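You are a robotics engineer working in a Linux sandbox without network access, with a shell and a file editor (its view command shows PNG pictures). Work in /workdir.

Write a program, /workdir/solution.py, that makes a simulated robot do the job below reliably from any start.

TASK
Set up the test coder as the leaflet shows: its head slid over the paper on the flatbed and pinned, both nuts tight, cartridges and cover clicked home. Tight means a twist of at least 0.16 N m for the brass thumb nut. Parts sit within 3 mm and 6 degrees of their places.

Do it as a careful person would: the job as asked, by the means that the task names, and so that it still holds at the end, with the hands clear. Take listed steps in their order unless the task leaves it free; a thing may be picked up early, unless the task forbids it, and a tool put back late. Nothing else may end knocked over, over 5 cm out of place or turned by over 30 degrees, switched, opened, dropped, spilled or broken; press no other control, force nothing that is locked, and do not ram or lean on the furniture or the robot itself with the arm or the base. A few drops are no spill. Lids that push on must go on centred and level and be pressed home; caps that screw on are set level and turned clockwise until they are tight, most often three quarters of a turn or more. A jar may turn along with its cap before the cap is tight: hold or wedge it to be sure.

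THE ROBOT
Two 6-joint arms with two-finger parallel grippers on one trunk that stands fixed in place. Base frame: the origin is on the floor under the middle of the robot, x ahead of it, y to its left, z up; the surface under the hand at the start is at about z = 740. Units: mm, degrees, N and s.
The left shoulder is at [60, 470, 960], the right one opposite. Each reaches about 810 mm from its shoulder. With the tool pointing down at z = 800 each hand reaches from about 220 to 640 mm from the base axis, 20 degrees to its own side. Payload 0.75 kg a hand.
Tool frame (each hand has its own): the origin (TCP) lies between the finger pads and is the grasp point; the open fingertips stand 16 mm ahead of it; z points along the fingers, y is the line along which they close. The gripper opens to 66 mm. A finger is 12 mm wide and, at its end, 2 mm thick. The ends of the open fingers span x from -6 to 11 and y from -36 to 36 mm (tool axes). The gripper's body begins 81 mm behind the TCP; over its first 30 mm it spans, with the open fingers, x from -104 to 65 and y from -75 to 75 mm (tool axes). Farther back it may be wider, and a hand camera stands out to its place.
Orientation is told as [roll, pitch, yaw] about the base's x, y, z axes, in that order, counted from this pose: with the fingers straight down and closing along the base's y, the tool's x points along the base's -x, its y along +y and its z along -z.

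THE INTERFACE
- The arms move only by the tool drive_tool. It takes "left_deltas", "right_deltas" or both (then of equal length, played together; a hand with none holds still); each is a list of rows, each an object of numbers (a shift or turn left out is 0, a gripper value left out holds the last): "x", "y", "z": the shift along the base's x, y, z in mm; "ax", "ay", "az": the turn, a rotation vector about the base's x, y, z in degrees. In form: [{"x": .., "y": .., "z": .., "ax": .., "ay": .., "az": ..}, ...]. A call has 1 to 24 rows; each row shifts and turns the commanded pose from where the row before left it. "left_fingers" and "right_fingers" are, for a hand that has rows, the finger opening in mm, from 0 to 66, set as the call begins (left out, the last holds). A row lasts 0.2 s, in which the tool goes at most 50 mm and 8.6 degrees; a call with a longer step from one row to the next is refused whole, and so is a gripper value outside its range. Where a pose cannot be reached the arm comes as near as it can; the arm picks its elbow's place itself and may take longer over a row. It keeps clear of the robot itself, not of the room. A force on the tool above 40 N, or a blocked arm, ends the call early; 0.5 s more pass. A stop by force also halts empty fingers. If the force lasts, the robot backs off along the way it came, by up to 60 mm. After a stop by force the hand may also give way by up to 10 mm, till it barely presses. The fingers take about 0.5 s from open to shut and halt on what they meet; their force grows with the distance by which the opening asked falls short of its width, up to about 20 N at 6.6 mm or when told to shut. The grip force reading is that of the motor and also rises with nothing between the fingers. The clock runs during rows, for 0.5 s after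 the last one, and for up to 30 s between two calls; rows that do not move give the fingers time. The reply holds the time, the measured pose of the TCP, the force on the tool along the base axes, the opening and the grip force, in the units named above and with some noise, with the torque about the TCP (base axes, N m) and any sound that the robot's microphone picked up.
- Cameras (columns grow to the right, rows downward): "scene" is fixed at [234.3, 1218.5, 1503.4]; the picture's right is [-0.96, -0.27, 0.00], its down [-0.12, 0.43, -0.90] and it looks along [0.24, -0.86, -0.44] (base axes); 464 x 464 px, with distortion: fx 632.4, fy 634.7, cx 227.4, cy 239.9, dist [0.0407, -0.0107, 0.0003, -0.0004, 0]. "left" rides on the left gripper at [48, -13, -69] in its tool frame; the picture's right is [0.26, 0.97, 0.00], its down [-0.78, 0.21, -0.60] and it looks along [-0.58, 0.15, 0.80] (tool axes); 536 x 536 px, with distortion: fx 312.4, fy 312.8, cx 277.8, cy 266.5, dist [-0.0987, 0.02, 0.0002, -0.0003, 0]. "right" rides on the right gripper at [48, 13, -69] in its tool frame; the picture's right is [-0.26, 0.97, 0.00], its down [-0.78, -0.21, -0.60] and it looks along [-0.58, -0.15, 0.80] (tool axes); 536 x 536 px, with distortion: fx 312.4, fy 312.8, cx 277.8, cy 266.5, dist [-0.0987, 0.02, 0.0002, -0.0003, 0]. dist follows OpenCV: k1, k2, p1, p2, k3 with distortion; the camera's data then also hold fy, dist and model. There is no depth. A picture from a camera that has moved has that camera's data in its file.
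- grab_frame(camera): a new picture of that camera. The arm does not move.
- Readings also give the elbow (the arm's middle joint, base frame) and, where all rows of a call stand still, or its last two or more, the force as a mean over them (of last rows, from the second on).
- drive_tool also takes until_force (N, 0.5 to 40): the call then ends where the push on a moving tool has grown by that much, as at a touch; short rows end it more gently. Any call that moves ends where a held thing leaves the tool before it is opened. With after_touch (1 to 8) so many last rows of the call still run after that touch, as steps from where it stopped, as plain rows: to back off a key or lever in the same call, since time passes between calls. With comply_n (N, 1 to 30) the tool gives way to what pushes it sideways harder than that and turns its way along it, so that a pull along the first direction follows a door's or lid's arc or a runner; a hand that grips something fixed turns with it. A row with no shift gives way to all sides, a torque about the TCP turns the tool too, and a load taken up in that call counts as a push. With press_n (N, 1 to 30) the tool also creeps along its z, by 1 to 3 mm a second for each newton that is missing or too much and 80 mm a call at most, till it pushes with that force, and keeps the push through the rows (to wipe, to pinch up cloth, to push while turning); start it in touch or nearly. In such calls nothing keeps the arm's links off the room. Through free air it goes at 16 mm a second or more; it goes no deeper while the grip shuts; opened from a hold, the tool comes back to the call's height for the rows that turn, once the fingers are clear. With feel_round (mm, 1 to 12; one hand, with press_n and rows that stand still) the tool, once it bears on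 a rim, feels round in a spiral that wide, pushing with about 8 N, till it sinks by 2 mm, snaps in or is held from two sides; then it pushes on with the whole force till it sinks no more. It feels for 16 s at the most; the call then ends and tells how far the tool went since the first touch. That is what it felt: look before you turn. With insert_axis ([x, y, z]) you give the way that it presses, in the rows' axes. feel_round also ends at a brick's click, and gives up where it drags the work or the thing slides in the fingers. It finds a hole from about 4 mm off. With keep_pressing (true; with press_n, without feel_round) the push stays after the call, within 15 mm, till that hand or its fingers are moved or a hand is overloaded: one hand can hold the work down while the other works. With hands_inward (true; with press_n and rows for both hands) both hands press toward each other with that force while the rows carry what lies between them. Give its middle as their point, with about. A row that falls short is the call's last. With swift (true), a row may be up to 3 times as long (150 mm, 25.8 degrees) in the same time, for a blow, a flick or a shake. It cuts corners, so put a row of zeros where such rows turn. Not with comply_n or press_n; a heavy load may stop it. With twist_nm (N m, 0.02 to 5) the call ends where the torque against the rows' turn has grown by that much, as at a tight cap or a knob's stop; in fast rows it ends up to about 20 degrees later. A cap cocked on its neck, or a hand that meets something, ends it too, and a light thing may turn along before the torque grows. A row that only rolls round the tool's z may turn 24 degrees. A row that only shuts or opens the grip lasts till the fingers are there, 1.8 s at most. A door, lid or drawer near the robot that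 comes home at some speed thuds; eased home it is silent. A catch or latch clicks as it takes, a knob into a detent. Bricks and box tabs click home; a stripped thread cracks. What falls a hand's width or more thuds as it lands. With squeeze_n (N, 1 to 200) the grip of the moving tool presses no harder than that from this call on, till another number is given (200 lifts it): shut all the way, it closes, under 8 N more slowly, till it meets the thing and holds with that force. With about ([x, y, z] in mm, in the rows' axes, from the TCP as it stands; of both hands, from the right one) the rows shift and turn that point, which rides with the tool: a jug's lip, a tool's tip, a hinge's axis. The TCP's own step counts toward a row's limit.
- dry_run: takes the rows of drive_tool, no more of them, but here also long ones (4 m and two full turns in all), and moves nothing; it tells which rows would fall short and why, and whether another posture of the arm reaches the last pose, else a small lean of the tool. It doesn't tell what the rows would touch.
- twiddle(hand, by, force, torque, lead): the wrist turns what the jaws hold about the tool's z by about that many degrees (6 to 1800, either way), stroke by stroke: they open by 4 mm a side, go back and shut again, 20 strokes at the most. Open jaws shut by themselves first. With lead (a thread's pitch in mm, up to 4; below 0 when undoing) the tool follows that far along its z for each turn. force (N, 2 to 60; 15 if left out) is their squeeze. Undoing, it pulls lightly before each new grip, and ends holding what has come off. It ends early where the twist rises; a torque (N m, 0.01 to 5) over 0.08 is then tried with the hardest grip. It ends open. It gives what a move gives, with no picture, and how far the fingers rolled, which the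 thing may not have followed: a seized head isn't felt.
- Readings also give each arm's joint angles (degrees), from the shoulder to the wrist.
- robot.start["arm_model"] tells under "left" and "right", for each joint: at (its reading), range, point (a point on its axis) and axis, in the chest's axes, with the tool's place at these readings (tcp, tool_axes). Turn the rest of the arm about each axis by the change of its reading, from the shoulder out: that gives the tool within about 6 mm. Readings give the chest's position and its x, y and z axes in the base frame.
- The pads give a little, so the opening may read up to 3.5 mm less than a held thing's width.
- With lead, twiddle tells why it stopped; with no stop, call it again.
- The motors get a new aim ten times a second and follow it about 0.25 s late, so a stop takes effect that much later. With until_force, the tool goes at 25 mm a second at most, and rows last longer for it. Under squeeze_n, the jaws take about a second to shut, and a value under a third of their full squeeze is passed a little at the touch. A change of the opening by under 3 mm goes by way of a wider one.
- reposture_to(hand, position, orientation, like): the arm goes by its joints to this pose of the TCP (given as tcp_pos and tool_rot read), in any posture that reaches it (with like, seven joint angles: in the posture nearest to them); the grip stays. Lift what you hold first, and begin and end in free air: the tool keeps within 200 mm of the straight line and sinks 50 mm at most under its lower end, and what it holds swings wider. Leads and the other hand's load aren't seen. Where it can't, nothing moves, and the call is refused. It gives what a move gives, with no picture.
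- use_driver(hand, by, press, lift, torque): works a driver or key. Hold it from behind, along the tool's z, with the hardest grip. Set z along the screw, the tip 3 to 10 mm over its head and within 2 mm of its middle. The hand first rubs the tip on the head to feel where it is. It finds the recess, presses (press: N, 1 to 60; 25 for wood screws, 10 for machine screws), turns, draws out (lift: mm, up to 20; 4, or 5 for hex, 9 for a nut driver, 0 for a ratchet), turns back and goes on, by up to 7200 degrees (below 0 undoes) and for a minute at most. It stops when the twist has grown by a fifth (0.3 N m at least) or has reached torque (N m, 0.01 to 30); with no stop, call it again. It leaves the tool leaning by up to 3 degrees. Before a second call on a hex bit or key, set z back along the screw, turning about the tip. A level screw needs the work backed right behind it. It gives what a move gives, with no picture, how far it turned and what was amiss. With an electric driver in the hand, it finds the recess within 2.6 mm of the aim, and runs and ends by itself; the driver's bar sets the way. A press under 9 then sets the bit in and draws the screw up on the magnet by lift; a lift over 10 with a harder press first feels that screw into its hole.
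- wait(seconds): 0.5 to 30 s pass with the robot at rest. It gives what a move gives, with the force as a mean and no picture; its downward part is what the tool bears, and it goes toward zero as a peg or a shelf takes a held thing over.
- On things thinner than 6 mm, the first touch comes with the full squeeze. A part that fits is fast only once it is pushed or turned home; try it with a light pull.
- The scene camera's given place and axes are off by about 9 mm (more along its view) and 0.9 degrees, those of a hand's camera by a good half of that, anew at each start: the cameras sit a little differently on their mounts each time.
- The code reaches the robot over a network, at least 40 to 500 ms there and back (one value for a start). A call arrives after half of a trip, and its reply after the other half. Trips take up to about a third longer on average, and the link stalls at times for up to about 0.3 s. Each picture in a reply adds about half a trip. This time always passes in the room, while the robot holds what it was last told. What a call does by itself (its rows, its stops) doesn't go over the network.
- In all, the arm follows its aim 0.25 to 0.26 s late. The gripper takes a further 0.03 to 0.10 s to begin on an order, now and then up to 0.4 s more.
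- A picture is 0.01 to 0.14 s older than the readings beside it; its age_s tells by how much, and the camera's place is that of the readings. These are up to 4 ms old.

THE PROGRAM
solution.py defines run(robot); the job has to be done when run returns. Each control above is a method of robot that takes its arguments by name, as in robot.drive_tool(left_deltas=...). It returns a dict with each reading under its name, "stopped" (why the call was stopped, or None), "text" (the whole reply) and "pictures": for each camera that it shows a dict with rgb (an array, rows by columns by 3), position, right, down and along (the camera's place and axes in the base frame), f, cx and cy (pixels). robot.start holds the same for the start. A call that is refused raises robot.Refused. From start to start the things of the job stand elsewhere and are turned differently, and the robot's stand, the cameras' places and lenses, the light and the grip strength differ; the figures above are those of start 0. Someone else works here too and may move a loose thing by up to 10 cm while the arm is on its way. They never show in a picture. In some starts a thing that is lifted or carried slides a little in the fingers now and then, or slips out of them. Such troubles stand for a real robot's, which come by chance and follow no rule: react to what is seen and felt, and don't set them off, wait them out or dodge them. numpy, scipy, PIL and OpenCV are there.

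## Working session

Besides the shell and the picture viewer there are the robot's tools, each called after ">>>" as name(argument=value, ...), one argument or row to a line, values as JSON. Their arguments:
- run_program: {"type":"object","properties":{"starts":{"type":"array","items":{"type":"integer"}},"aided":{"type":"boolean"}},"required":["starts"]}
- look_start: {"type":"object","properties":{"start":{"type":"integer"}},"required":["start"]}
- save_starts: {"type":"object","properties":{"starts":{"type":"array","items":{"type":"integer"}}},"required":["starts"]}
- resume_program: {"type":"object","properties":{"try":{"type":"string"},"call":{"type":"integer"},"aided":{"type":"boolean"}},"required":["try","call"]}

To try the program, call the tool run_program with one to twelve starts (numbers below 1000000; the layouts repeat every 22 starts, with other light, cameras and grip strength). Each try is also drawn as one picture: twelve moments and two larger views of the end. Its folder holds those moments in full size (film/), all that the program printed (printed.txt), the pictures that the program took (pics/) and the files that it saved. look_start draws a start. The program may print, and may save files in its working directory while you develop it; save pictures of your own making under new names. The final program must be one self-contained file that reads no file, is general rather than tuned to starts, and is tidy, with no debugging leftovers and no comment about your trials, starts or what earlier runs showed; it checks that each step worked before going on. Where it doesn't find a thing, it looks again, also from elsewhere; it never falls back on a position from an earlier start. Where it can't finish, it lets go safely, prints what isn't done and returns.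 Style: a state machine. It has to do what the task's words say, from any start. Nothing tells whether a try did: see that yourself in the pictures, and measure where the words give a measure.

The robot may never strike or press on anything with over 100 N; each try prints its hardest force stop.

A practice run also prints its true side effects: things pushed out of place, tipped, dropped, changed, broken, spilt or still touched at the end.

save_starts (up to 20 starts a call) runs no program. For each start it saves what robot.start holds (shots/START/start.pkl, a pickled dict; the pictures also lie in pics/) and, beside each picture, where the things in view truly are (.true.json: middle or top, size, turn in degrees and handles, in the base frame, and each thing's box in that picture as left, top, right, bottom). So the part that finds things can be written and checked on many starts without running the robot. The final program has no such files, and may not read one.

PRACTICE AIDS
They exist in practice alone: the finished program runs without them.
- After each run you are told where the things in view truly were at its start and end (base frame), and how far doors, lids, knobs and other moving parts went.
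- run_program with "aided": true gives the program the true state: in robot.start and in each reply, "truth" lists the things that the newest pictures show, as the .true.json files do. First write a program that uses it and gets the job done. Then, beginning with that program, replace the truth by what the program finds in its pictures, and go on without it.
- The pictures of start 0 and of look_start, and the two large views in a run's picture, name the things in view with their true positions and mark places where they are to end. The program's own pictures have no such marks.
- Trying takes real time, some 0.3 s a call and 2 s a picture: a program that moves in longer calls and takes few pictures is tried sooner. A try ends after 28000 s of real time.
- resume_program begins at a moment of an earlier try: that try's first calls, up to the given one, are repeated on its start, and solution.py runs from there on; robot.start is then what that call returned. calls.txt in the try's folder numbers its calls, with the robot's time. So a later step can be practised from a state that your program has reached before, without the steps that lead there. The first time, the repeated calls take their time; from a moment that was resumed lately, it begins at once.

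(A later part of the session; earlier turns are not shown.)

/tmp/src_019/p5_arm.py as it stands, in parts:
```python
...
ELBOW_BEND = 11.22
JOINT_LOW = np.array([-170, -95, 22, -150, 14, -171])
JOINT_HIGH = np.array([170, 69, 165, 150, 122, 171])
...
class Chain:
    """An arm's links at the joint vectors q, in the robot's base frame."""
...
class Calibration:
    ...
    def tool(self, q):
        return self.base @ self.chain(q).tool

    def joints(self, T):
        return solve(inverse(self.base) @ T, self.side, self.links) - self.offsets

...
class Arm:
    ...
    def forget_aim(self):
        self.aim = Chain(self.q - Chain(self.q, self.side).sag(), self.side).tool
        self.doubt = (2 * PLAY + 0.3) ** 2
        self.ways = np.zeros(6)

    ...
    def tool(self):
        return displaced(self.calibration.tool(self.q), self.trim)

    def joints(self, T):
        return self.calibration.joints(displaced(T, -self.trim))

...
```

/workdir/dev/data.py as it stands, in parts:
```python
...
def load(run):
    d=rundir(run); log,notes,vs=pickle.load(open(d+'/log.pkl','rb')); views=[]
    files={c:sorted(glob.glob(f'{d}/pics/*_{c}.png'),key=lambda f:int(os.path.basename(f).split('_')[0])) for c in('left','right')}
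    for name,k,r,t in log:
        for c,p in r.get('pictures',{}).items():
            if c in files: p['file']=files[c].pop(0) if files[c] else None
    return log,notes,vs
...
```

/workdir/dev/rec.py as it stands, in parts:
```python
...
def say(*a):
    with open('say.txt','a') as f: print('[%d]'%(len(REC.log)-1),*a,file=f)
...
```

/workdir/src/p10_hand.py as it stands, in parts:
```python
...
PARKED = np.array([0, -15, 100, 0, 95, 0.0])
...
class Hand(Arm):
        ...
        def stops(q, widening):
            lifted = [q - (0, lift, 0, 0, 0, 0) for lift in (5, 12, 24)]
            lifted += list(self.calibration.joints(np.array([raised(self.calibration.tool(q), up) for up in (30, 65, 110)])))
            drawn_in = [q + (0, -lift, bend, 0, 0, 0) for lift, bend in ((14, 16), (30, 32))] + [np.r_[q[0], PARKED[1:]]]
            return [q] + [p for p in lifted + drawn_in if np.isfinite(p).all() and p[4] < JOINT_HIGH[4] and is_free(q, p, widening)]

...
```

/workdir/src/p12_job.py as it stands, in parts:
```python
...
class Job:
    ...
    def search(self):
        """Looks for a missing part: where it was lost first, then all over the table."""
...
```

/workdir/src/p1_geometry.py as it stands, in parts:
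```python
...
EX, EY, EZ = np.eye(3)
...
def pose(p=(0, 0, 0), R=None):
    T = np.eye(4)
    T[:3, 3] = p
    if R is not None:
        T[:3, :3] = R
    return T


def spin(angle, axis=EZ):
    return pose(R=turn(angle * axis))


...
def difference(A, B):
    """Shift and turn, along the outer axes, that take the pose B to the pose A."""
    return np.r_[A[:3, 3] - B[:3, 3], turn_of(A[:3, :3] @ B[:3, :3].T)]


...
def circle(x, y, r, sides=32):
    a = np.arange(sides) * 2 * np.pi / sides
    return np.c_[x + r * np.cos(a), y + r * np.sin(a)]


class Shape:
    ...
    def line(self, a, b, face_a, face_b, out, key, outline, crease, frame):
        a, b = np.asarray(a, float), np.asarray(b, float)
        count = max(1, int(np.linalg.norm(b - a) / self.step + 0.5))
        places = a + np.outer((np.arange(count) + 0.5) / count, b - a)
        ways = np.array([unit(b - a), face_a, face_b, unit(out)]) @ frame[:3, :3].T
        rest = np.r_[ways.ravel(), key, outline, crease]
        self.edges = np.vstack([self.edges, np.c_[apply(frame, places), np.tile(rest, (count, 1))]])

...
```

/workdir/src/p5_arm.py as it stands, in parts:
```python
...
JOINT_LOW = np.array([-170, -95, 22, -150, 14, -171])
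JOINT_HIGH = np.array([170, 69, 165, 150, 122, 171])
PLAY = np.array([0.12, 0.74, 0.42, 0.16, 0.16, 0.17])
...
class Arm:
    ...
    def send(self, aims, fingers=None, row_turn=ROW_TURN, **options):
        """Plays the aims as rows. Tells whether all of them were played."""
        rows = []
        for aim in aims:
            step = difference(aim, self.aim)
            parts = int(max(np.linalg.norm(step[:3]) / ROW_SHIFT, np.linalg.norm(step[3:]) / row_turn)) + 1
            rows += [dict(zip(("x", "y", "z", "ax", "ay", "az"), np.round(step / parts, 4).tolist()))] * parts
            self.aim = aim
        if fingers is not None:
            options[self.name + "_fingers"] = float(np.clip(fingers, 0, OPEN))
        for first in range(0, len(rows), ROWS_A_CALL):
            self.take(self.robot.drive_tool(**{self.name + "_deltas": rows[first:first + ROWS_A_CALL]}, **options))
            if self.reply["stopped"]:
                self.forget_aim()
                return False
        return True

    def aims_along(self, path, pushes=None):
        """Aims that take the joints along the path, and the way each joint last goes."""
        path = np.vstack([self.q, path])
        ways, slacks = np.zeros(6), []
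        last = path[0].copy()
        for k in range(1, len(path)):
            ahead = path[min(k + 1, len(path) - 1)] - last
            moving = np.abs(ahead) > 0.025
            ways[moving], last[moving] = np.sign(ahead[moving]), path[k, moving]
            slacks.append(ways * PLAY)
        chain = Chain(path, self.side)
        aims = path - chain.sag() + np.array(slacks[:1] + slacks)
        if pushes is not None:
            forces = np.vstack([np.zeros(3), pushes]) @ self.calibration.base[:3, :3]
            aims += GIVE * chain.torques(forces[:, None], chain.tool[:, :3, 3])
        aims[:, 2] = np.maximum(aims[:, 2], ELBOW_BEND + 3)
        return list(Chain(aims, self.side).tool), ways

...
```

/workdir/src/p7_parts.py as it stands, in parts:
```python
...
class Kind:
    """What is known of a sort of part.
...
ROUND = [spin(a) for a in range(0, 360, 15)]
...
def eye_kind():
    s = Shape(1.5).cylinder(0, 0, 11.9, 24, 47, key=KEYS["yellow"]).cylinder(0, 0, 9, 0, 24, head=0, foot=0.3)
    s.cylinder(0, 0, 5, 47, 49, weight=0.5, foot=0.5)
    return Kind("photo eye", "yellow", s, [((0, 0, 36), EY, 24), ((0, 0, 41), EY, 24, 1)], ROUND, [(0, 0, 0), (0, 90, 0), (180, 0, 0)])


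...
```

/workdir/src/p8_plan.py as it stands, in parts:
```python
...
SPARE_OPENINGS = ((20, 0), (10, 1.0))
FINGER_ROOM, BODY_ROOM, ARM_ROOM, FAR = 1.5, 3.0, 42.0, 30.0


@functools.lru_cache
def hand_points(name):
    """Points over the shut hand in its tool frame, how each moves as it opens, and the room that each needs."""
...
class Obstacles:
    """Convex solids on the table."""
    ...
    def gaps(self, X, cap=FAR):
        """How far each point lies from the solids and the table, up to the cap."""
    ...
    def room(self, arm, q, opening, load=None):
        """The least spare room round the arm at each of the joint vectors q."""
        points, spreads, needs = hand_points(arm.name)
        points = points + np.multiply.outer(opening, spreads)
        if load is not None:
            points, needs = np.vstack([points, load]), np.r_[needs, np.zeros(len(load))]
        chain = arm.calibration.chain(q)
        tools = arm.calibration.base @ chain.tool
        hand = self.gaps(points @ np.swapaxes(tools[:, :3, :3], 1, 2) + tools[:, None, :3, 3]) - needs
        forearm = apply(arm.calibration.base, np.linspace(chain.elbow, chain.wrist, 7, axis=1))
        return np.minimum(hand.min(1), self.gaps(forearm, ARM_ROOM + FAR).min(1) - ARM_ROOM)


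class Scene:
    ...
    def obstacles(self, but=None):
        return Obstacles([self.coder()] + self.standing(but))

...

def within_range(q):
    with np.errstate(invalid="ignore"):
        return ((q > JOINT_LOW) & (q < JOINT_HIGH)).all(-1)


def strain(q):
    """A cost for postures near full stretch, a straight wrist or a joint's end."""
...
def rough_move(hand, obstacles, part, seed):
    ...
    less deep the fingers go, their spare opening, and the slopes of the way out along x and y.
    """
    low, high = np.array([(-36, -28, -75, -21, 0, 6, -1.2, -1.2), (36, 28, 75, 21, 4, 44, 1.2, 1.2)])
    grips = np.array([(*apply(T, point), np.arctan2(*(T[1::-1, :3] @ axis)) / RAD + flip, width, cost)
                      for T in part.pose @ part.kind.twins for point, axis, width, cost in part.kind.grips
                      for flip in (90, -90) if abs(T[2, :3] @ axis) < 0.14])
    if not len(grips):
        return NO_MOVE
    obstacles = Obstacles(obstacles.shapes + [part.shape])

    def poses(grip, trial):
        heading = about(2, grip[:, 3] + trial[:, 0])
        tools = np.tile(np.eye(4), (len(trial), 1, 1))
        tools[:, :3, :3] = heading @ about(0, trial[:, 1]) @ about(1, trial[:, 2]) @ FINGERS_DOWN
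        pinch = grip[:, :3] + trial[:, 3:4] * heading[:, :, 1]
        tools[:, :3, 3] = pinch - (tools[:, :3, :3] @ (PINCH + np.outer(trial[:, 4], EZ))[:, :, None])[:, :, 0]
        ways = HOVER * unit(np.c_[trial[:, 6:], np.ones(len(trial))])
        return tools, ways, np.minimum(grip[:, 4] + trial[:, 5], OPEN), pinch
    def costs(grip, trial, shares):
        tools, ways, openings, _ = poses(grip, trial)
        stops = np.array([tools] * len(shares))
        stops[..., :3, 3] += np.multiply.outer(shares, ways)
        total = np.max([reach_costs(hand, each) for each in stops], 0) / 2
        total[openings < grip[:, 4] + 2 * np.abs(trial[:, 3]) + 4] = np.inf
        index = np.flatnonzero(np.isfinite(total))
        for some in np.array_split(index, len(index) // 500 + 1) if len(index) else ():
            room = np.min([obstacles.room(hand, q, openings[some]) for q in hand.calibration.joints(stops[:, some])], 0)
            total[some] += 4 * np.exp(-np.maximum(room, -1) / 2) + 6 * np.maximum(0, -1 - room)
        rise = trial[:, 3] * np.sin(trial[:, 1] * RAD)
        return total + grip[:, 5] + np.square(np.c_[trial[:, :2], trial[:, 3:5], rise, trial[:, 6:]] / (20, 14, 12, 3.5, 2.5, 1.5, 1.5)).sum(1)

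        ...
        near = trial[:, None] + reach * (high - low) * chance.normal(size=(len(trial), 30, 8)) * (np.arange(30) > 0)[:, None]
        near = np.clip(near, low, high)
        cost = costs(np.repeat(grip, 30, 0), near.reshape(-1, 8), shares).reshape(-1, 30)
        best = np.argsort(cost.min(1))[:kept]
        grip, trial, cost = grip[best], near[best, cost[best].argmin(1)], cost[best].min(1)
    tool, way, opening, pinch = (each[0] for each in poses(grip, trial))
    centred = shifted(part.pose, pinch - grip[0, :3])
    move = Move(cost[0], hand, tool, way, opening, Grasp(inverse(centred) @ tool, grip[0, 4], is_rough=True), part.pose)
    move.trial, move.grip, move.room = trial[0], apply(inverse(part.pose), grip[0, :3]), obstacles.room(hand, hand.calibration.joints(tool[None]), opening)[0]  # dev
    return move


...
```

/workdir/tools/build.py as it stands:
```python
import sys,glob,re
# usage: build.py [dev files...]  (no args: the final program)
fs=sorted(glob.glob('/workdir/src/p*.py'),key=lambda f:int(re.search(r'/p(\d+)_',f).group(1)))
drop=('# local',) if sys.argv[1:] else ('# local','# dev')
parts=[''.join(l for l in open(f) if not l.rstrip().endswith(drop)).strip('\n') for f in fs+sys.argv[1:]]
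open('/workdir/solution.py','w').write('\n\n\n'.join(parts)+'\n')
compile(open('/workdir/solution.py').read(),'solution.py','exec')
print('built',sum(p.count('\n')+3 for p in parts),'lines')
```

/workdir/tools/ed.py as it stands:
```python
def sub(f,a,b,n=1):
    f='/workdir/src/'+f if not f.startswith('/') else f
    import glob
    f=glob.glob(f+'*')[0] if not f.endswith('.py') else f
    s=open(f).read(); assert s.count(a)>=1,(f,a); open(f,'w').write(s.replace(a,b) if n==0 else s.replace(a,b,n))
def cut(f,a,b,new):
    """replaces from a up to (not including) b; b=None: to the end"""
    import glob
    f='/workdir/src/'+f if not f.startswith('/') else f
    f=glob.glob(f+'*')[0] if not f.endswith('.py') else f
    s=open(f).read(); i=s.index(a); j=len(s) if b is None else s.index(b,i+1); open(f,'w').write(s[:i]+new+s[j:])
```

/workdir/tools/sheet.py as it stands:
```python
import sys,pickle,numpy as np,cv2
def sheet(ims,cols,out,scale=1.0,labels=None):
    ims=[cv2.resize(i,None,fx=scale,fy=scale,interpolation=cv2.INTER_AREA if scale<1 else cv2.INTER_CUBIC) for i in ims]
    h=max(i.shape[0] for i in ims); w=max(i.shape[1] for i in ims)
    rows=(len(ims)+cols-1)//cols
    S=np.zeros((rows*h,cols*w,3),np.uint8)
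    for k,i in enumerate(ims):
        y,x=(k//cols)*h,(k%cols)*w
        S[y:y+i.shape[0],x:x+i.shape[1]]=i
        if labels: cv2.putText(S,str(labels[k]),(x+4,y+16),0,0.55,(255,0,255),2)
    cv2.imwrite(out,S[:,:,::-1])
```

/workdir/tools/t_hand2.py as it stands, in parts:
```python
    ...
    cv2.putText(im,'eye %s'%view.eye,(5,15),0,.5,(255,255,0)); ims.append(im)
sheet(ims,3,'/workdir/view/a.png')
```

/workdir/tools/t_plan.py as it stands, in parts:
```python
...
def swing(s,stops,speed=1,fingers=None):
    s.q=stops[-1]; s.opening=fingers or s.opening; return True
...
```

```bash
cd /workdir; cat > dev/x_body.py <<'E'
def main(robot):
    job=Job(robot); out=[]; rng=np.random.default_rng(0)
    L,R=job.hands
    L.swing([PARKED]); R.swing([np.array([35,10,95,0,75,0.])])
    t0=time.time()
    while len(out)<420 and time.time()-t0<400:
        q2,q3=rng.uniform(-10,66),rng.uniform(40,140)
        q4,q5,q6=rng.uniform(-110,110),rng.uniform(16,120),rng.uniform(-165,165)
        q=np.array([75,q2,q3,q4,q5,q6]); T=Chain(q,1).tool
        if T[2,2]>-0.3 or not 745<T[2,3]<1050: continue
        a=q.copy(); a[0]=40
        path=list(np.linspace(R.q,a,7)[1:])+[np.r_[j,q[1:]] for j in np.arange(43,96,3)]
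        aims=[R.aim]+[Chain(p,1).tool for p in path]
        rows=[dict(zip(("x","y","z","ax","ay","az"),np.round(difference(b,c),3).tolist())) for c,b in zip(aims,aims[1:])]
        try: r=robot._r.dry_run(right_deltas=rows)
        except robot.Refused as e: say('refused',str(e)[:150]); continue
        out.append((np.array(path),r['text']))
        if len(out)<4: say(r['text'][:900])
    pickle.dump(out,open('body.pkl','wb'))
E
python3 tools/build.py dev/rec.py dev/x_body.py
```

```text
built 2598 lines
```

>>> run_program(
  starts=[0],
  aided=true,
)

```text
start 0: the program ran to its end; ended at 47 s after 422 calls; force stops 0; side effects: none; picture: runs/022_start0/film.png
truly, at the start (base frame, mm): paper guide middle [455.0, -339.0, 748.0], turned -179.0 degrees; paper guide middle [368.0, -336.0, 748.0], turned -68.0 degrees; hold-down roller middle [512.0, -400.0, 760.0], turned -90.0 degrees; lock pin middle [513.0, -550.0, 750.0], turned 41.0 degrees; photo eye middle [323.0, -495.0, 764.0], turned 35.0 degrees; brass thumb nut middle [702.0, -384.0, 748.0], turned 137.0 degrees; brass thumb nut middle [665.0, -308.0, 748.0], turned -40.0 degrees; print cartridge middle [548.0, 191.0, 770.0], turned -59.0 degrees; print cartridge middle [330.0, 117.0, 770.0], turned 127.0 degrees; print cartridge middle [640.0, 74.0, 770.0], turned -120.0 degrees; head cover middle [376.0, 285.0, 765.0], turned 101.0 degrees; coder head middle [524.0, -3.0, 807.0], slid to 0.0 (shut 0.0, open 215.0)
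truly, at the end (base frame, mm): paper guide middle [455.0, -339.0, 748.0], turned -179.0 degrees; paper guide middle [368.0, -336.0, 748.0], turned -68.0 degrees; hold-down roller middle [512.0, -400.0, 760.0], turned -90.0 degrees; photo eye middle [323.0, -495.0, 764.0], turned 35.0 degrees; brass thumb nut middle [702.0, -384.0, 748.0], turned 137.0 degrees; brass thumb nut middle [665.0, -308.0, 748.0], turned -40.0 degrees; print cartridge middle [548.0, 191.0, 770.0], turned -59.0 degrees; print cartridge middle [330.0, 117.0, 770.0], turned 127.0 degrees; print cartridge middle [640.0, 74.0, 770.0], turned -120.0 degrees; head cover middle [376.0, 285.0, 765.0], turned 101.0 degrees; coder head middle [524.0, -3.0, 807.0], slid to 0.0 (shut 0.0, open 215.0)
truly, parts that move: coder head slides from 0 (shut) to 215 (open) mm: 0 at the start, 0 to 0 on the way, 0 at the end
calls 3 pics 0 real 163 cpu 7
```

```bash
cd /workdir; head -c 1500 runs/022_start0/say.txt; cat > /tmp/a.py <<'E'
import sys; sys.path.insert(0,'/workdir/dev')
from data import *
out=pickle.load(open('/workdir/runs/022_start0/body.pkl','rb'))
import collections
print(collections.Counter(x for p,t in out for x in set(re.findall(r'row \d+: ([^;]*);',t))))
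E
python3 /tmp/a.py
```

```text
[2] every row is in reach
[2] every row is in reach
[2] right hand would fall short: row 17, 18, 19, 20, 21, 22, 23, 24 (row 17: the arm would meet the robot's body; short by 36.0 mm and 3.0 degrees; no clear posture reaches the last pose from here)
Counter({"the arm would meet the robot's body": 179})
```

```bash
cd /workdir; cat > /tmp/a.py <<'E'
import sys; sys.path.insert(0,'/workdir/dev')
from data import *
out=pickle.load(open('/workdir/runs/022_start0/body.pkl','rb'))
ok=[];bad=[]
for p,t in out:
    m=re.search(r'fall short: row (\d+)',t)
    k=int(m.group(1))-1 if m else len(p)
    ok+=list(p[max(6,k-3):k])
    if m and k>6: bad.append(p[k])
ok=np.array(ok);bad=np.array(bad); print(len(ok),len(bad))
im=np.full((700,1400,3),255,np.uint8)
def draw(q,col):
    c=Chain(q,1)
    for w in c.wrist:
        cv2.circle(im,(int(350-w[1]*1.2),int(650-w[0]*1.2)),2,col,-1)
        cv2.circle(im,(int(750+w[0]*1.2),int(650-(w[2]-700)*1.2)),2,col,-1)
draw(ok,(0,160,0));draw(bad,(0,0,255))
for v in range(0,500,100):
    cv2.line(im,(0,int(650-v*1.2)),(1400,int(650-v*1.2)),(200,200,200)); cv2.putText(im,'x%d z%d'%(v,v+700),(660,int(650-v*1.2)),0,.4,(0,0,0))
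    cv2.line(im,(int(750+v*1.2),0),(int(750+v*1.2),700),(200,200,200))
for v in range(-200,300,100): cv2.line(im,(int(350-v*1.2),0),(int(350-v*1.2),700),(200,200,200))
cv2.imwrite('/workdir/view/a.png',im); pickle.dump((ok,bad),open('/tmp/body.pkl','wb'))
E
python3 /tmp/a.py
```

```text
1221 168
```

View /workdir/view/a.png

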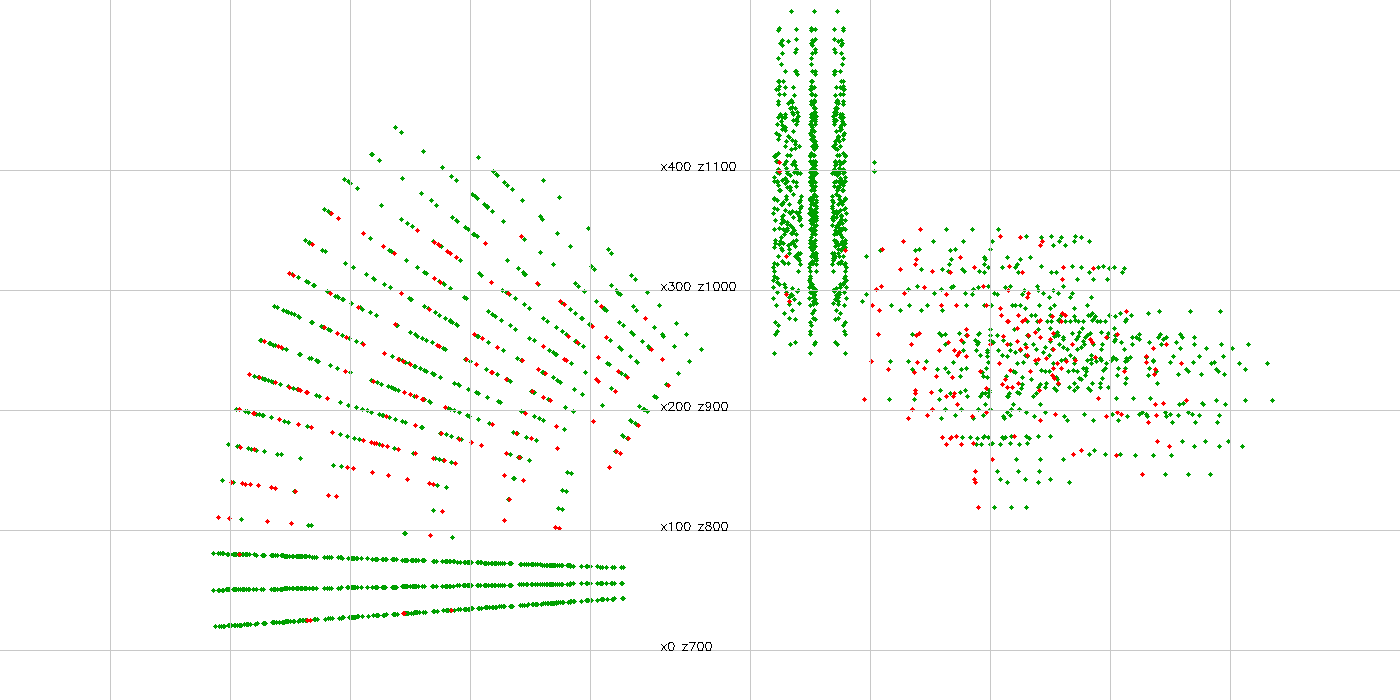

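```bash
cd /workdir; cat > /tmp/a.py <<'E'
import sys; sys.path.insert(0,'/workdir/dev')
from data import *
ok,bad=pickle.load(open('/tmp/body.pkl','rb'))
pts,spr,need=hand_points('right'); pts=pts+66*spr
def P(q):
    c=Chain(q,1); T=c.tool
    hand=pts@np.swapaxes(T[:,:3,:3],1,2)+T[:,None,:3,3]
    return hand,np.linspace(c.wrist,T[:,:3,3],9,axis=1),np.linspace(c.elbow,c.wrist,9,axis=1)
im=np.full((700,1400,3),255,np.uint8)
H,A,F=P(ok)
for w in np.concatenate([H[:,::3],A],1).reshape(-1,3):
    if w[2]<1100:
        if w[2]<900: im[int(np.clip(550-w[0],0,699)),int(np.clip(350-w[1],0,699))]=(0,160,0)
        if abs(w[1])<100: im[int(np.clip(650-(w[2]-600),0,699)),int(np.clip(900+w[0],700,1399))]=(0,160,0)
H,A,F=P(bad)
for h,a in zip(H,A):
    for w in a[[0,8]]: pass
    cv2.line(im,(int(350-a[0,1]),int(550-a[0,0])),(int(350-a[8,1]),int(550-a[8,0])),(0,0,255),1)
    cv2.line(im,(int(900+a[0,0]),int(650-a[0,2]+600)),(int(900+a[8,0]),int(650-a[8,2]+600)),(0,0,255),1)
for v in range(-100,600,100):
    cv2.line(im,(0,550-v),(1400,550-v),(200,200,200)); cv2.putText(im,'x%d z%d'%(v,v+700),(660,550-v),0,.4,(0,0,0))
    cv2.line(im,(900+v,0),(900+v,700),(200,200,200) if v else (0,0,0))
for v in range(-300,400,100): cv2.line(im,(350-v,0),(350-v,700),(200,200,200) if v else (0,0,0))
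cv2.imwrite('/workdir/view/a.png',im)
E
python3 /tmp/a.py
```

```text
(no output)
```

View /workdir/view/a.png

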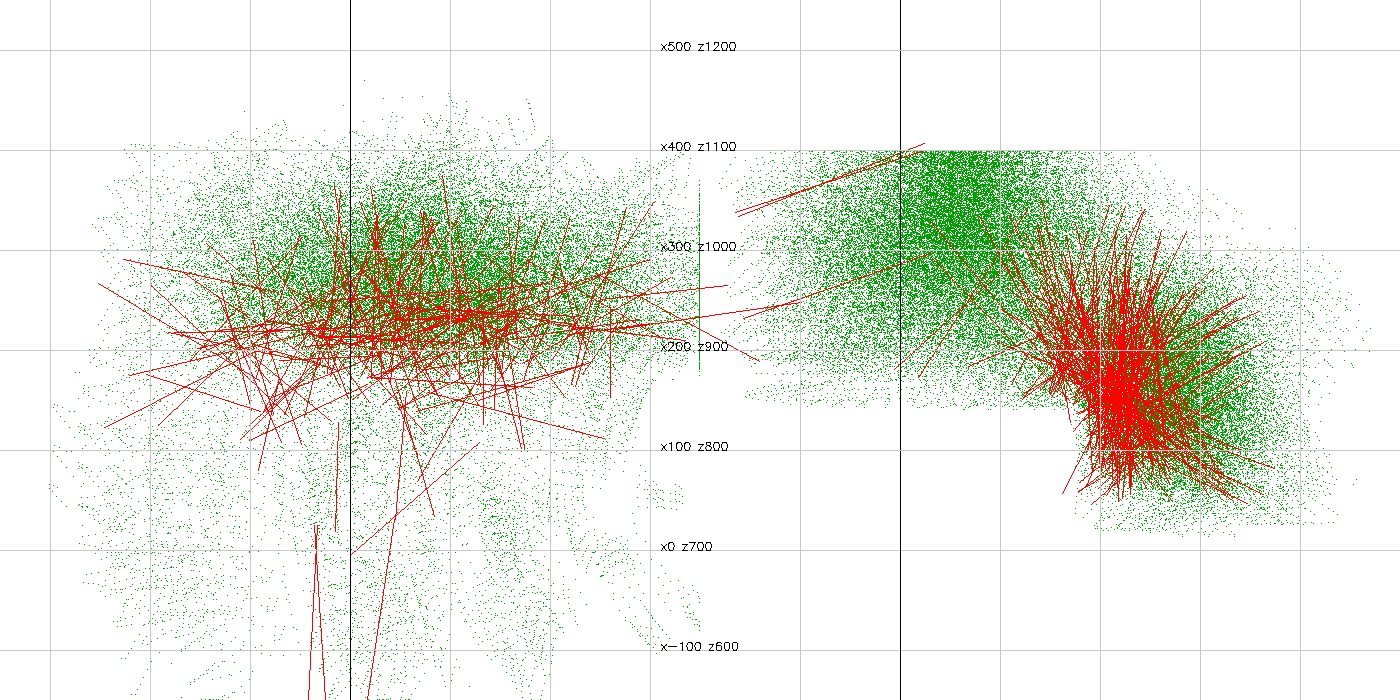

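```bash
cd /workdir; cat src/p3_gripper.py | sed -n 1,40p; cat > /tmp/a.py <<'E'
import sys; sys.path.insert(0,'/workdir/dev')
from data import *
ok,bad=pickle.load(open('/tmp/body.pkl','rb'))
pts,spr,need=hand_points('right'); pts=pts+66*spr
def D(q,X0,Z0,side=1,pts=pts):
    c=Chain(q,side); T=c.tool
    hand=pts@np.swapaxes(T[:,:3,:3],1,2)+T[:,None,:3,3]
    def d(X):
        a,b=X[...,0]-X0,X[...,2]-Z0
        return np.where((a>0)&(b>0),np.hypot(a,b),np.maximum(a,b))
    return d(hand).min(1),d(np.linspace(c.wrist,c.wrist+100*T[:,:3,2],5,axis=1)).min(1),d(np.linspace(c.elbow,c.wrist,7,axis=1)).min(1)
for X0,Z0 in ((150,820),(160,830),(175,845)):
    o=np.array(D(ok,X0,Z0)); b=np.array(D(bad,X0,Z0))
    print(X0,Z0,'ok min',o.min(1),np.percentile(o,3,axis=1))
    for r in (30,40,50,60):
        mo=np.minimum(o[0],np.minimum(o[1],o[2])-r); mb=np.minimum(b[0],np.minimum(b[1],b[2])-r)
        print('  r',r,'ok',np.percentile(mo,(0,2,10)),'bad',np.percentile(mb,(10,50,90,95,98,100)))
    print(np.array(D(np.array([[74,33,100,-64,52,-58.],[73,34,98,-60,52,-70]]),X0,Z0)).ravel(), np.array(D(np.array([[70,39,96,-62,38,-62.]]),X0,Z0,-1,hand_points('left')[0])).ravel())
E
python3 /tmp/a.py
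```

```text
from p2_vision import *  # local
# ---------------------------------------------------------------------------------------------
# The gripper, in its tool frame.
# ---------------------------------------------------------------------------------------------

OPEN = 66.0
TIP = np.array([2.5, 0.0, 16.0])
PINCH = np.array([2.5, 0.0, 10.0])

# Sections through a finger: z, the span in x, and the span in y beyond half the opening.
FINGER_SECTIONS = ((16.0, -2.0, 7.5, 0.0, 2.0), (-5.0, -9.7, 13.0, 2.1, 12.0), (-32.0, -19.5, 18.5, 4.8, 23.0),
                   (-48.0, -25.5, 28.5, 6.0, 26.0), (-68.0, -26.0, 24.0, 6.0, 27.0))
# The cameras' nominal poses, and boxes round the rest of the hand: a frame and the spans in its x, y and z.
MOUNTS = {"left": from_vector((47.75, -12.64, -68.6, -31.13, -23.98, 72.45)),
          "right": from_vector((47.8, 12.7, -69.86, -25.66, -33.36, 100.8))}
CAMERA_BOX = (-8, 8, -8, 8, -19, -2)
BODY_BOXES = ((np.eye(4), (-21, 20, -75, 75, -100, -79)), (np.eye(4), (20, 48, -16, 16, -90, -83)),
              (np.eye(4), (-62, -21, -15, 15, -126, -100)), (np.eye(4), (-38, 20, -26, 26, -225, -100)),
              (from_vector((-82.5, 0, -104.7, 0, 25, 0)), (-21, 21, -21, 21, -25, 0)))


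def finger_solids(opening):
    fingers = Shape()
    for side in (1, -1):
        rings = [[(x, side * (opening / 2 + y), z) for x in (x0, x1) for y in (y0, y1)]
                 for z, x0, x1, y0, y1 in FINGER_SECTIONS]
        fingers.hull(rings[0] + rings[1] + rings[2]).hull(rings[2] + rings[3] + rings[4])
    return fingers


def finger_edges(opening):
    """The outline of the fingers as their own camera sees it."""
    fingers = Shape(1.5)
    for side in (1, -1):
        def at(x, y, z):
            return np.array([x, side * (opening / 2 + y), z + 0.6])

        for a, b, out, weight in ((at(-2.46, 0.17, 13.56), at(-21.97, 5.62, -40), (-1, -side / 2, 0), 1),
                                  (at(-0.91, 0.01, 15.25), at(5.1, 0.1, 15.45), (0, -side, 0.3), 2),
                                  (at(7.96, 2.45, 14.27), at(15.95, 19.6, -25), (1, 0, 1), 1)):
150 820 ok min [ 4.9 54.1 54.1] [23.1 83.7 91.7]
  r 30 ok [ 4.9 22.1 29.7] bad [  3.1  17.7  25.4  28.1  32.2 169.9]
  r 40 ok [ 4.9 22.1 29.3] bad [  3.   17.4  24.6  26.8  29.4 169.9]
  r 50 ok [ 4.1 21.  28.7] bad [  2.9  17.   24.6  26.8  29.4 169.9]
  r 60 ok [-5.9 18.  26.8] bad [ -0.5  16.   24.6  26.8  29.4 169.9]
[ 20.8  23.7 134.3 137.2 157.3 159.5] [ 26.4 127.5 138.7]
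160 830 ok min [-5.1 44.1 44.1] [12.3 70.6 78.9]
  r 30 ok [-5.1 11.3 18.3] bad [ -6.9   6.1  12.9  14.4  18.8 159.9]
  r 40 ok [-5.1 11.3 18. ] bad [ -7.    5.9  12.6  13.9  15.5 159.9]
  r 50 ok [-5.9 10.  16.9] bad [ -8.1   5.4  12.6  13.9  15.5 159.9]
  r 60 ok [-15.9   4.9  15.6] bad [-11.8   4.9  12.1  13.9  15.5 159.9]
[  6.8   9.6 120.2 123.  145.9 147.5] [ 16.4 113.3 125.3]
175 845 ok min [-20.1  26.6  26.6] [-2.9 49.8 61.3]
  r 30 ok [-20.1  -3.7   2.1] bad [-21.9  -9.2  -3.5  -2.    1.1 144.9]
  r 40 ok [-20.1  -4.2   1.7] bad [-22.1  -9.6  -3.6  -2.   -0.9 144.9]
  r 50 ok [-23.4  -6.1   0.6] bad [-25.3  -9.9  -3.6  -2.1  -1.  144.9]
  r 60 ok [-33.4 -15.4  -0.6] bad [-29.9 -10.8  -3.7  -2.3  -1.  144.9]
[ -9.   -8.1  99.2 101.9 129.7 130.4] [  1.4  92.2 105.6]
```

```bash
cd /workdir; cat src/p4_things.py; cat dev/lay.py; cat tools/t_plan.py; cat tools/t_rough.py
```

```text
from p3_gripper import *  # local
# ---------------------------------------------------------------------------------------------
# The coder. Its frame has the origin on the table, under the paper's middle line, with x away
# from the robot. All planning is done in this frame.
# ---------------------------------------------------------------------------------------------

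BED = 22.9
STUD_X, DOWEL_X, STUD_Y, STUD_TOP = -54.6, -22.6, 61.1, 47.0
FORK_X, FORK_TOP, FORK_END_TOP = -96.7, 44.6, 38.5
RAIL_X, CARRIAGE_TOP = 114.8, 121.7
HOLDER_X, HOLDER_TOP, BAY_FLOOR, BAY_PITCH = 34.4, 68.6, 33.0, 24.05
RING_Y, RING_TOP = 57.15, 64.1
RACK_X, RACK_Y, RACK_TOP = 120.4, -250.2, 14.6
HEAD_PARKED = 145.3

ALONG_Y = pose(R=turn((90, 0, 0)))
FACING_ROBOT = pose(R=np.array([[0, 0, -1], [-1, 0, 0], [0, 1, 0]]))


def ground(X):
    """The height of what a part would rest on at these places: the flatbed or the table."""
    return BED * ((X[..., 0] > -115) & (X[..., 0] < 132) & (X[..., 1] > -129) & (X[..., 1] < 230))


def on_rack(X):
    return (np.abs(X[..., 0] - 90) < 52) & (np.abs(X[..., 1] - RACK_Y) < 76)


def coder_frame():
    """The flatbed with its paper, studs, forks and rail, and the rack beside it."""
    s = Shape(4.0)
    s.box(-114.8, 132, -129, 229.6, 0, 22, weight=0.2, crease=0, head=0)
    s.patch(rectangle(-110.9, 94.1, 49.2, 222.3), BED, weight=0.6, sides=(1, 2, 3))
    s.patch(rectangle(-110.9, 94.1, -122.3, -49.2), BED, weight=0.6, sides=(0, 1, 3))
    s.patch(rectangle(-113.4, 130, -49.2, 49.2), BED, (0.7, 0.6, -0.3), sides=(0, 2))
    for k in range(5):
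        x = -110.8 + 52.1 * k
        s.patch(rectangle(x, x + 46, -43.4, 43.4), BED, (-0.3, -0.1, 0.95), 1.2, None if k < 4 else (3,))
    for side in (1, -1):
        s.cylinder(STUD_X, side * STUD_Y, 2.9, BED, STUD_TOP, weight=0.5, crease=0, head=0)
        s.cylinder(DOWEL_X, side * STUD_Y, 2.9, BED, 34, weight=0.5, crease=0, head=0)
        s.box(FORK_X - 10.9, FORK_X + 10.9, *sorted((side * 61.55, side * 65.05)), BED, FORK_END_TOP, crease=0.3)
        for way in (1, -1):
            prong = np.array([(4.6, BED), (10.9, BED), (10.9, FORK_TOP), (7.2, FORK_TOP), (4.6, 40.9)])
            s.prism((prong * (way, 1) + (FORK_X, 0))[::way], *sorted((side * 53.27, side * 61.05)),
                    crease=0.3, frame=ALONG_Y)
            s.box(*sorted((61.5 + way * 5.3, 61.5 + way * 11.8)), *sorted((RACK_Y + side * 52, RACK_Y + side * 60)),
                  1, 22.6, weight=0.5, crease=0.3, foot=0)
    s.cylinder(152, 43, 22, -57, 57, weight=0, frame=ALONG_Y)
    s.box(100.4, 128.7, 216.8, 228.1, 22, 116.5, weight=0.6, crease=0.2, foot=0)
    s.box(100.4, 128.7, -127.6, -116.6, 22, 116.5, weight=0.6, crease=0.2, foot=0)
    s.box(104.6, 125, -120, 220, 79.3, 110.4).hole(RAIL_X, 0, 4.46, 110.4)
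    s.box(101.3, 139.4, RACK_Y - 75, RACK_Y + 75, 0, RACK_TOP, foot=0)
    s.hole(RACK_X, RACK_Y + 40, 4.55, RACK_TOP).hole(RACK_X, RACK_Y - 40, 9.4, RACK_TOP)
    s.patch(rectangle(39.4, 101.3, RACK_Y - 75, RACK_Y + 75), 1, DARK, 0.5, (0, 2, 3))
    return s


def coder_head():
    """The carriage with the cartridge holder and the ring, standing over the paper."""
    s = Shape(3.0)
    s.box(94.6, 134.8, -31.7, 31.7, 113, CARRIAGE_TOP, foot=0).hole(RAIL_X, 0, 4.46, CARRIAGE_TOP)
    s.box(94.6, 103.5, -31.7, 31.7, 44, 114, weight=0.6, crease=0.3, head=0)
    s.box(126, 134.8, -31.7, 31.7, 70, 114, weight=0)
    s.box(57, 96, -19.8, 19.8, 48, 63.8, weight=0.5, crease=0.3, foot=0)
    s.box(10.05, 58.75, -38.4, 38.4, BAY_FLOOR, HOLDER_TOP, foot=0.3)
    for y in (-BAY_PITCH, 0, BAY_PITCH):
        s.patch(rectangle(HOLDER_X - 20.55, HOLDER_X + 20.55, y - 10.47, y + 10.47), HOLDER_TOP, DARK)
        s.patch(rectangle(y - 10.75, y + 10.75, 52, 67.3), -10.05, BRIGHT, 0.6, (1, 2, 3), FACING_ROBOT)
    s.cylinder(HOLDER_X, RING_Y, 14.55, 51.4, RING_TOP, weight=0.6, crease=0.4, foot=0.3)
    return s.hole(HOLDER_X, RING_Y, 9.36, RING_TOP, 0.8)
from data import *
from layouts import things
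LF=[(285,337,-7.5),(243,307,-18),(285,283,6),(249,380,-4.5),(288,313,-6),(294,313,-10.5),(321,307,0),(303,390,-9),(237,294,6),(312,277,-6),(315,284,-3),(252,377,4.5),(276,397,-19.5),(273,360,-18),(243,386,-1.5),(186,390,1.5),(243,404,6),(276,353,-16.5),(267,360,-9),(255,263,0),(195,297,-1.5),(255,374,1.5)]
EXTRA={16:[('paper guide',248,212,-2)],18:[('lock pin',668,297,-37)]}
def layout(s):
    T=things(s)+[dict(name=n,centre=[x,y,750],yaw=a) for n,x,y,a in EXTRA.get(s,[])]; H=[t for t in T if t['name']=='coder head'][0]['centre']; M=np.array([H[0]-74,H[1]-147,740.])
    sc=Scene(); sc.leaflet=on_table(*LF[s%22]); sc.parts=[p for p in (from_truth({**t,'p':t['centre']-M}) for t in T) if p]; sc.table=np.array([[-165,325],[-550,650.]])
    for p,k in zip([p for p in sc.parts if p.kind is BLUE],np.roll([BLACK,BLUE,RED],s)): p.kind=k
    rb=type('r',(),dict(Refused=KeyError,start=pickle.load(open(f'/workdir/shots/{s}/start.pkl','rb'))))
    hands=[Hand(rb,h,sc) for h in('left','right')]
    for h in hands: h.calibration.place(pose(-M))
    return sc,hands,M
# runs the planner through a whole job with ideal hands
import sys; sys.path.insert(0,'/workdir/dev')
from lay import *
import p12_job,p11_handling
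p12_job.time=time
def line_up(s,part,move):
    s.travel(s.joints(shifted(move.tool,move.way)),move.opening); return move.tool
def pick(s,part,move,goal):
    s.part,s.width,s.grip,part.holder=part,move.grasp.width,move.grasp,s; part.pose=inverse(move.grasp.pose); s.opening=s.width
def set_down(s,move):
    s.travel(s.joints(s.over(move.place,30))); p=s.part; s.part=None; p.pose,p.holder=move.place,None; s.q=s.joints(raised(move.tool,45))
def fit(s,seat,place):
    T=s.over(place,seat.lead+15); s.travel(s.joints(T)); p=s.part; s.part=None; p.pose,p.holder,p.seat,p.needs_turning=place,None,seat,False; s.q=s.joints(raised(T,45-seat.lead-15))
def slide(s,move,target):
    s.travel(s.joints(shifted(move.tool,move.way)),move.opening); s.q=s.joints(shifted(move.tool,move.way+(target-s.scene.head_y)*EY)); s.scene.head_y=target
def swing(s,stops,speed=1,fingers=None):
    s.q=stops[-1]; s.opening=fingers or s.opening; return True
def search(s): print('   missing',s.seat.name); p=Part(s.seat.kind,s.seat.pose); p.seat=s.seat; p.needs_turning=False; s.scene.parts.append(p); return s.choose
nop=lambda *a,**k:None
Handler.line_up,Handler.pick,Handler.set_down,Handler.fit,Handler.slide_head,Handler.swing=line_up,pick,set_down,fit,slide,swing
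Handler.withdraw=Handler.check_seated=Handler.set_fingers=Handler.look=Handler.measure_head=nop
Job.search=search; Job.inspect=Job.finish
V='-v' in sys.argv
def short(*a):
    if V and a[0]!='STATE': print(*a)
    elif a[0]=='FETCH': print(' |',a[1].split()[0 if 'cart' in a[1] else -1][:3],a[2][0].upper(),a[3].split()[-1]+('~' if a[4]=='rough' else ''),end='')
    elif a[0]=='FIT': print(' fit',a[2][5:],end='')
    elif a[0]=='SLIDE': print(' | slide',a[1][0].upper(),a[2][5:],a[6],end='')
    elif a[0]=='TROUBLE': print(' !!',a[1],end='')
p12_job.say=short
if __name__=='__main__':
  for s in [int(a) for a in sys.argv[1:] if a!='-v']:
    sc,hands,M=layout(s); t=time.time(); job=Job(hands[0].robot); job.scene=sc; sc.is_found=True
    for h in job.hands: h.scene=sc; h.calibration.place(pose(-M))
    job.survey=job.choose; print(s,M[:2],end=''); job.run(); print(' t=%.0f'%(time.time()-t),flush=True)
import sys; sys.path.insert(0,'/workdir/dev')
from t_exh2 import *
for a in sys.argv[1:]:
    s,k,xy=HARD[int(a)]
    sc,hands,M=layout(s); p=min(sc.parts,key=lambda p:np.linalg.norm(p.middle[:2]-xy)); k=p.kind
    for hy in (145.3,0):
        sc.head_y=hy; ob=sc.obstacles(p); t=time.time()
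        n=cheapest([m for h in hands for m in pick_moves(h,ob,k,p.pose,k.grasps)]); m=cheapest([rough_move(h,ob,p,0) for h in hands])
        print('L%d %s head %3.0f true %.1f rough %.1f'%(s,k.name[:6],hy,n.cost,m.cost),m.hand.name[0],m.grip,m.trial,'room %.1f'%m.room,'elbow %.0f'%m.hand.joints(m.tool)[2],'cam','up' if m.tool[2,0]>0 else 'dn','t %.0f'%(time.time()-t),flush=True)
```

```bash
cd /workdir; cp -r src /tmp/src_020; PYTHONPATH=tools python3 - <<'E'
from ed import *
sub('p5_','JOINT_HIGH = np.array([170, 69, 165, 150, 122, 171])','JOINT_HIGH = np.array([170, 68.6, 165, 150, 122, 171])\nSHOULDER_END = 68.0')
sub('p5_','''            if self.reply["stopped"]:
                self.forget_aim()''','''            if self.reply["stopped"] or "out of reach" in self.reply["text"]:
                self.forget_aim()''')
sub('p5_','''        aims[:, 2] = np.maximum(aims[:, 2], ELBOW_BEND + 3)
''','''        aims[:, 1], aims[:, 2] = np.minimum(aims[:, 1], SHOULDER_END), np.maximum(aims[:, 2], ELBOW_BEND + 3)
''')
sub('p8_','''def within_range(q):
    with np.errstate(invalid="ignore"):
        return ((q > JOINT_LOW) & (q < JOINT_HIGH)).all(-1)
''','''def within_range(q):
    """Whether the joints can take these angles; near full stretch the shoulder needs more range to spare."""
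    with np.errstate(invalid="ignore"):
        spare = 0.3 * np.maximum(0, 35 - q[..., 2])
        return ((q > JOINT_LOW) & (q < JOINT_HIGH)).all(-1) & (q[..., 1] < JOINT_HIGH[1] - spare)
''')
sub('p8_','''        return np.minimum(hand.min(1), self.gaps(forearm, ARM_ROOM + FAR).min(1) - ARM_ROOM)
''','''        read = Chain(q, arm.side).tool[:, ::2]
        from_trunk = (points @ np.swapaxes(read[:, :, :3], 1, 2) + read[:, None, :, 3] - TRUNK_EDGE).max(2)
        return np.min([hand.min(1), from_trunk.min(1), self.gaps(forearm, ARM_ROOM + FAR).min(1) - ARM_ROOM], 0)
''')
sub('p8_','''FINGER_ROOM, BODY_ROOM, ARM_ROOM, FAR = 1.5, 3.0, 42.0, 30.0
''','''FINGER_ROOM, BODY_ROOM, ARM_ROOM, FAR = 1.5, 3.0, 42.0, 30.0
TRUNK_EDGE = np.array([180.0, 848.0])  # x and z within which the robot keeps its hands from its trunk
''')
sub('p8_','''    obstacles = Obstacles(obstacles.shapes + [part.shape])
''','''    with_part = Obstacles(obstacles.shapes + [part.shape])
''')
sub('p8_','''            room = np.min([obstacles.room(hand, q, openings[some]) for q in hand.calibration.joints(stops[:, some])], 0)
''','''            postures, widths = hand.calibration.joints(stops[:, some]), grip[some, 4]
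            room = np.min([with_part.room(hand, q, openings[some]) for q in postures]
                          + [obstacles.room(hand, postures[0], each) for each in (widths, (widths + openings[some]) / 2)], 0)
''')
sub('p8_',"obstacles.room(hand, hand.calibration.joints(tool[None]), opening)[0]  # dev","with_part.room(hand, hand.calibration.joints(tool[None]), opening)[0]  # dev")
sub('p7_','''    return Kind("photo eye", "yellow", s, [((0, 0, 36), EY, 24), ((0, 0, 41), EY, 24, 1)], ROUND, [(0, 0, 0), (0, 90, 0), (180, 0, 0)])''',
'''    grips = [((0, 0, 36), EY, 24), ((0, 0, 41), EY, 24, 1)]
    end_for_end = pose((0, 0, 71)) @ spin(180, EX)
    return Kind("photo eye", "yellow", s, grips, ROUND, [(0, 0, 0), (0, 90, 0), (180, 0, 0)], end_for_end)''')
E
grep -n "HARD" tools/t_exh2.py | head -3; cd tools; timeout 560 python3 t_rough.py 0 1 2 3 4 5 6 7 8 9 10 11 2>&1 | cut -c1-170
```

```text
5:HARD=[(2,BLACK,(221,-31)),(3,PIN,(200,107)),(4,RED,(191,119)),(7,PIN,(198,83)),(13,PIN,(64,-146)),(14,PIN,(199,12)),(16,GUIDE,(248,-119)),(18,PIN,(218,197)),(0,RED,(190,224)),(2,GUIDE,(263,-130)),(6,RED,(230,125)),(15,RED,(205,42))]
8: for s,k,xy in [HARD[int(a)] for a in sys.argv[1:]]:
L2 black  head 145 true inf rough 2.2 r [-0.  0. 46.] [  4.1   9.4 -37.6  -1.8   1.   40.2   0.   -0.1] room 4.7 elbow 38 cam dn t 14
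L2 black  head   0 true inf rough 2.6 r [-0.  0. 46.] [  7.   13.4 -40.6  -0.7   1.   42.9  -0.    0. ] room 5.3 elbow 41 cam dn t 16
L3 lock p head 145 true inf rough 9.5 r [ 0.   0.  38.5] [-18.2  17.2 -23.7  -0.2   3.5   8.6   0.1   0.1] room -0.5 elbow 39 cam dn t 14
L3 lock p head   0 true inf rough 5.6 r [ 0.   0.  38.5] [-10.9  10.8 -25.   -1.1   3.3   9.5   0.2   0. ] room 0.8 elbow 38 cam dn t 16
L4 red ca head 145 true inf rough 37.8 l [ 0.  0. 54.] [-3.9 23.  35.8  1.   3.  42.8 -0.1  0.2] room -4.7 elbow 35 cam up t 16
L4 red ca head   0 true inf rough 18.2 l [ 0.  0. 54.] [ -4.7  20.4  33.  -17.4   3.7  42.1  -0.1   0.1] room 0.2 elbow 33 cam up t 13
L7 lock p head 145 true inf rough 29.9 l [ 0.  0. 16.] [ -1.6 -22.6 -37.    3.4   1.2  17.1   0.7   0.3] room -3.5 elbow 46 cam dn t 14
L7 lock p head   0 true inf rough 12.4 l [0. 0. 9.] [  7.2 -16.8 -32.9   4.    3.7  14.    0.4   0.2] room 0.2 elbow 39 cam dn t 11
L13 lock p head 145 true inf rough 5.0 r [-0.  0. 16.] [ 1.2  7.4 -2.1 -0.5  1.4  7.3  0.1 -0. ] room 2.0 elbow 91 cam dn t 24
L13 lock p head   0 true inf rough 5.0 r [-0.  0. 16.] [ 1.2  7.4 -2.1 -0.5  1.4  7.3  0.1 -0. ] room 2.0 elbow 91 cam dn t 24
L14 lock p head 145 true inf rough 12.9 r [ 0.  0. 44.] [ 33.1  10.7 -19.5  -0.2   1.6  13.9   0.2  -0.4] room -0.8 elbow 36 cam dn t 11
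L14 lock p head   0 true inf rough 18.5 r [ 0.  0. 44.] [22.  27.  -8.7  0.3  3.4  6.1  0.  -0.3] room -1.4 elbow 37 cam dn t 13
L16 paper  head 145 true inf rough 4.1 l [ 0.  -0.  12.5] [  3.8   0.2 -49.3   2.4   0.9  36.7   0.4   0.1] room 3.8 elbow 47 cam dn t 8
L16 paper  head   0 true inf rough 4.6 l [ 0.  -0.  12.5] [  1.6   2.3 -45.9   2.7   2.2  32.1  -0.    0. ] room 3.3 elbow 44 cam dn t 8
L18 lock p head 145 true inf rough 3.3 l [ 0.   0.  38.5] [-18.4  -3.9 -12.4   3.2   2.1  20.7   0.1   0.4] room 1.9 elbow 40 cam dn t 16
L18 lock p head   0 true inf rough 3.1 l [ 0.   0.  38.5] [-21.3  -2.2 -13.9   4.1   2.3  22.5  -0.    0. ] room 2.7 elbow 40 cam dn t 16
L0 red ca head 145 true inf rough 3.2 l [ 0.  0. 46.] [-22.5  -8.6 -42.5   1.1   0.1  27.6   0.    0.1] room 4.3 elbow 44 cam dn t 11
L0 red ca head   0 true inf rough 3.2 l [ 0.  0. 46.] [-22.5  -8.6 -42.5   1.1   0.1  27.6   0.    0.1] room 4.3 elbow 44 cam dn t 10
L2 paper  head 145 true inf rough 4.1 r [-0.   0.   9.5] [-20.2   0.   42.7  -1.7   2.3  34.4   0.    0.1] room 2.2 elbow 46 cam up t 7
L2 paper  head   0 true inf rough 4.1 r [-0.   0.   9.5] [-20.2   0.   42.7  -1.7   2.3  34.4   0.    0.1] room 2.2 elbow 46 cam up t 8
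L6 red ca head 145 true inf rough 4.8 l [ 0.  0. 46.] [ 15.2 -16.2 -41.1   4.2   0.4  37.5   0.1   0.2] room 3.4 elbow 38 cam dn t 8
L6 red ca head   0 true inf rough 2.4 l [ 0.  0. 46.] [ 10.1  -6.6 -43.3   4.5   0.   27.7   0.    0.1] room 4.5 elbow 41 cam dn t 7
L15 red ca head 145 true inf rough 3.9 l [-0.  0. 46.] [-15.9  16.6  21.9  -0.8   2.1  24.1   0.    0.2] room 4.8 elbow 34 cam up t 10
L15 red ca head   0 true inf rough 3.2 l [-0.  0. 46.] [-14.7  12.8  26.6  -2.4   2.6  25.8  -0.2  -0.1] room 4.6 elbow 38 cam up t 11
```

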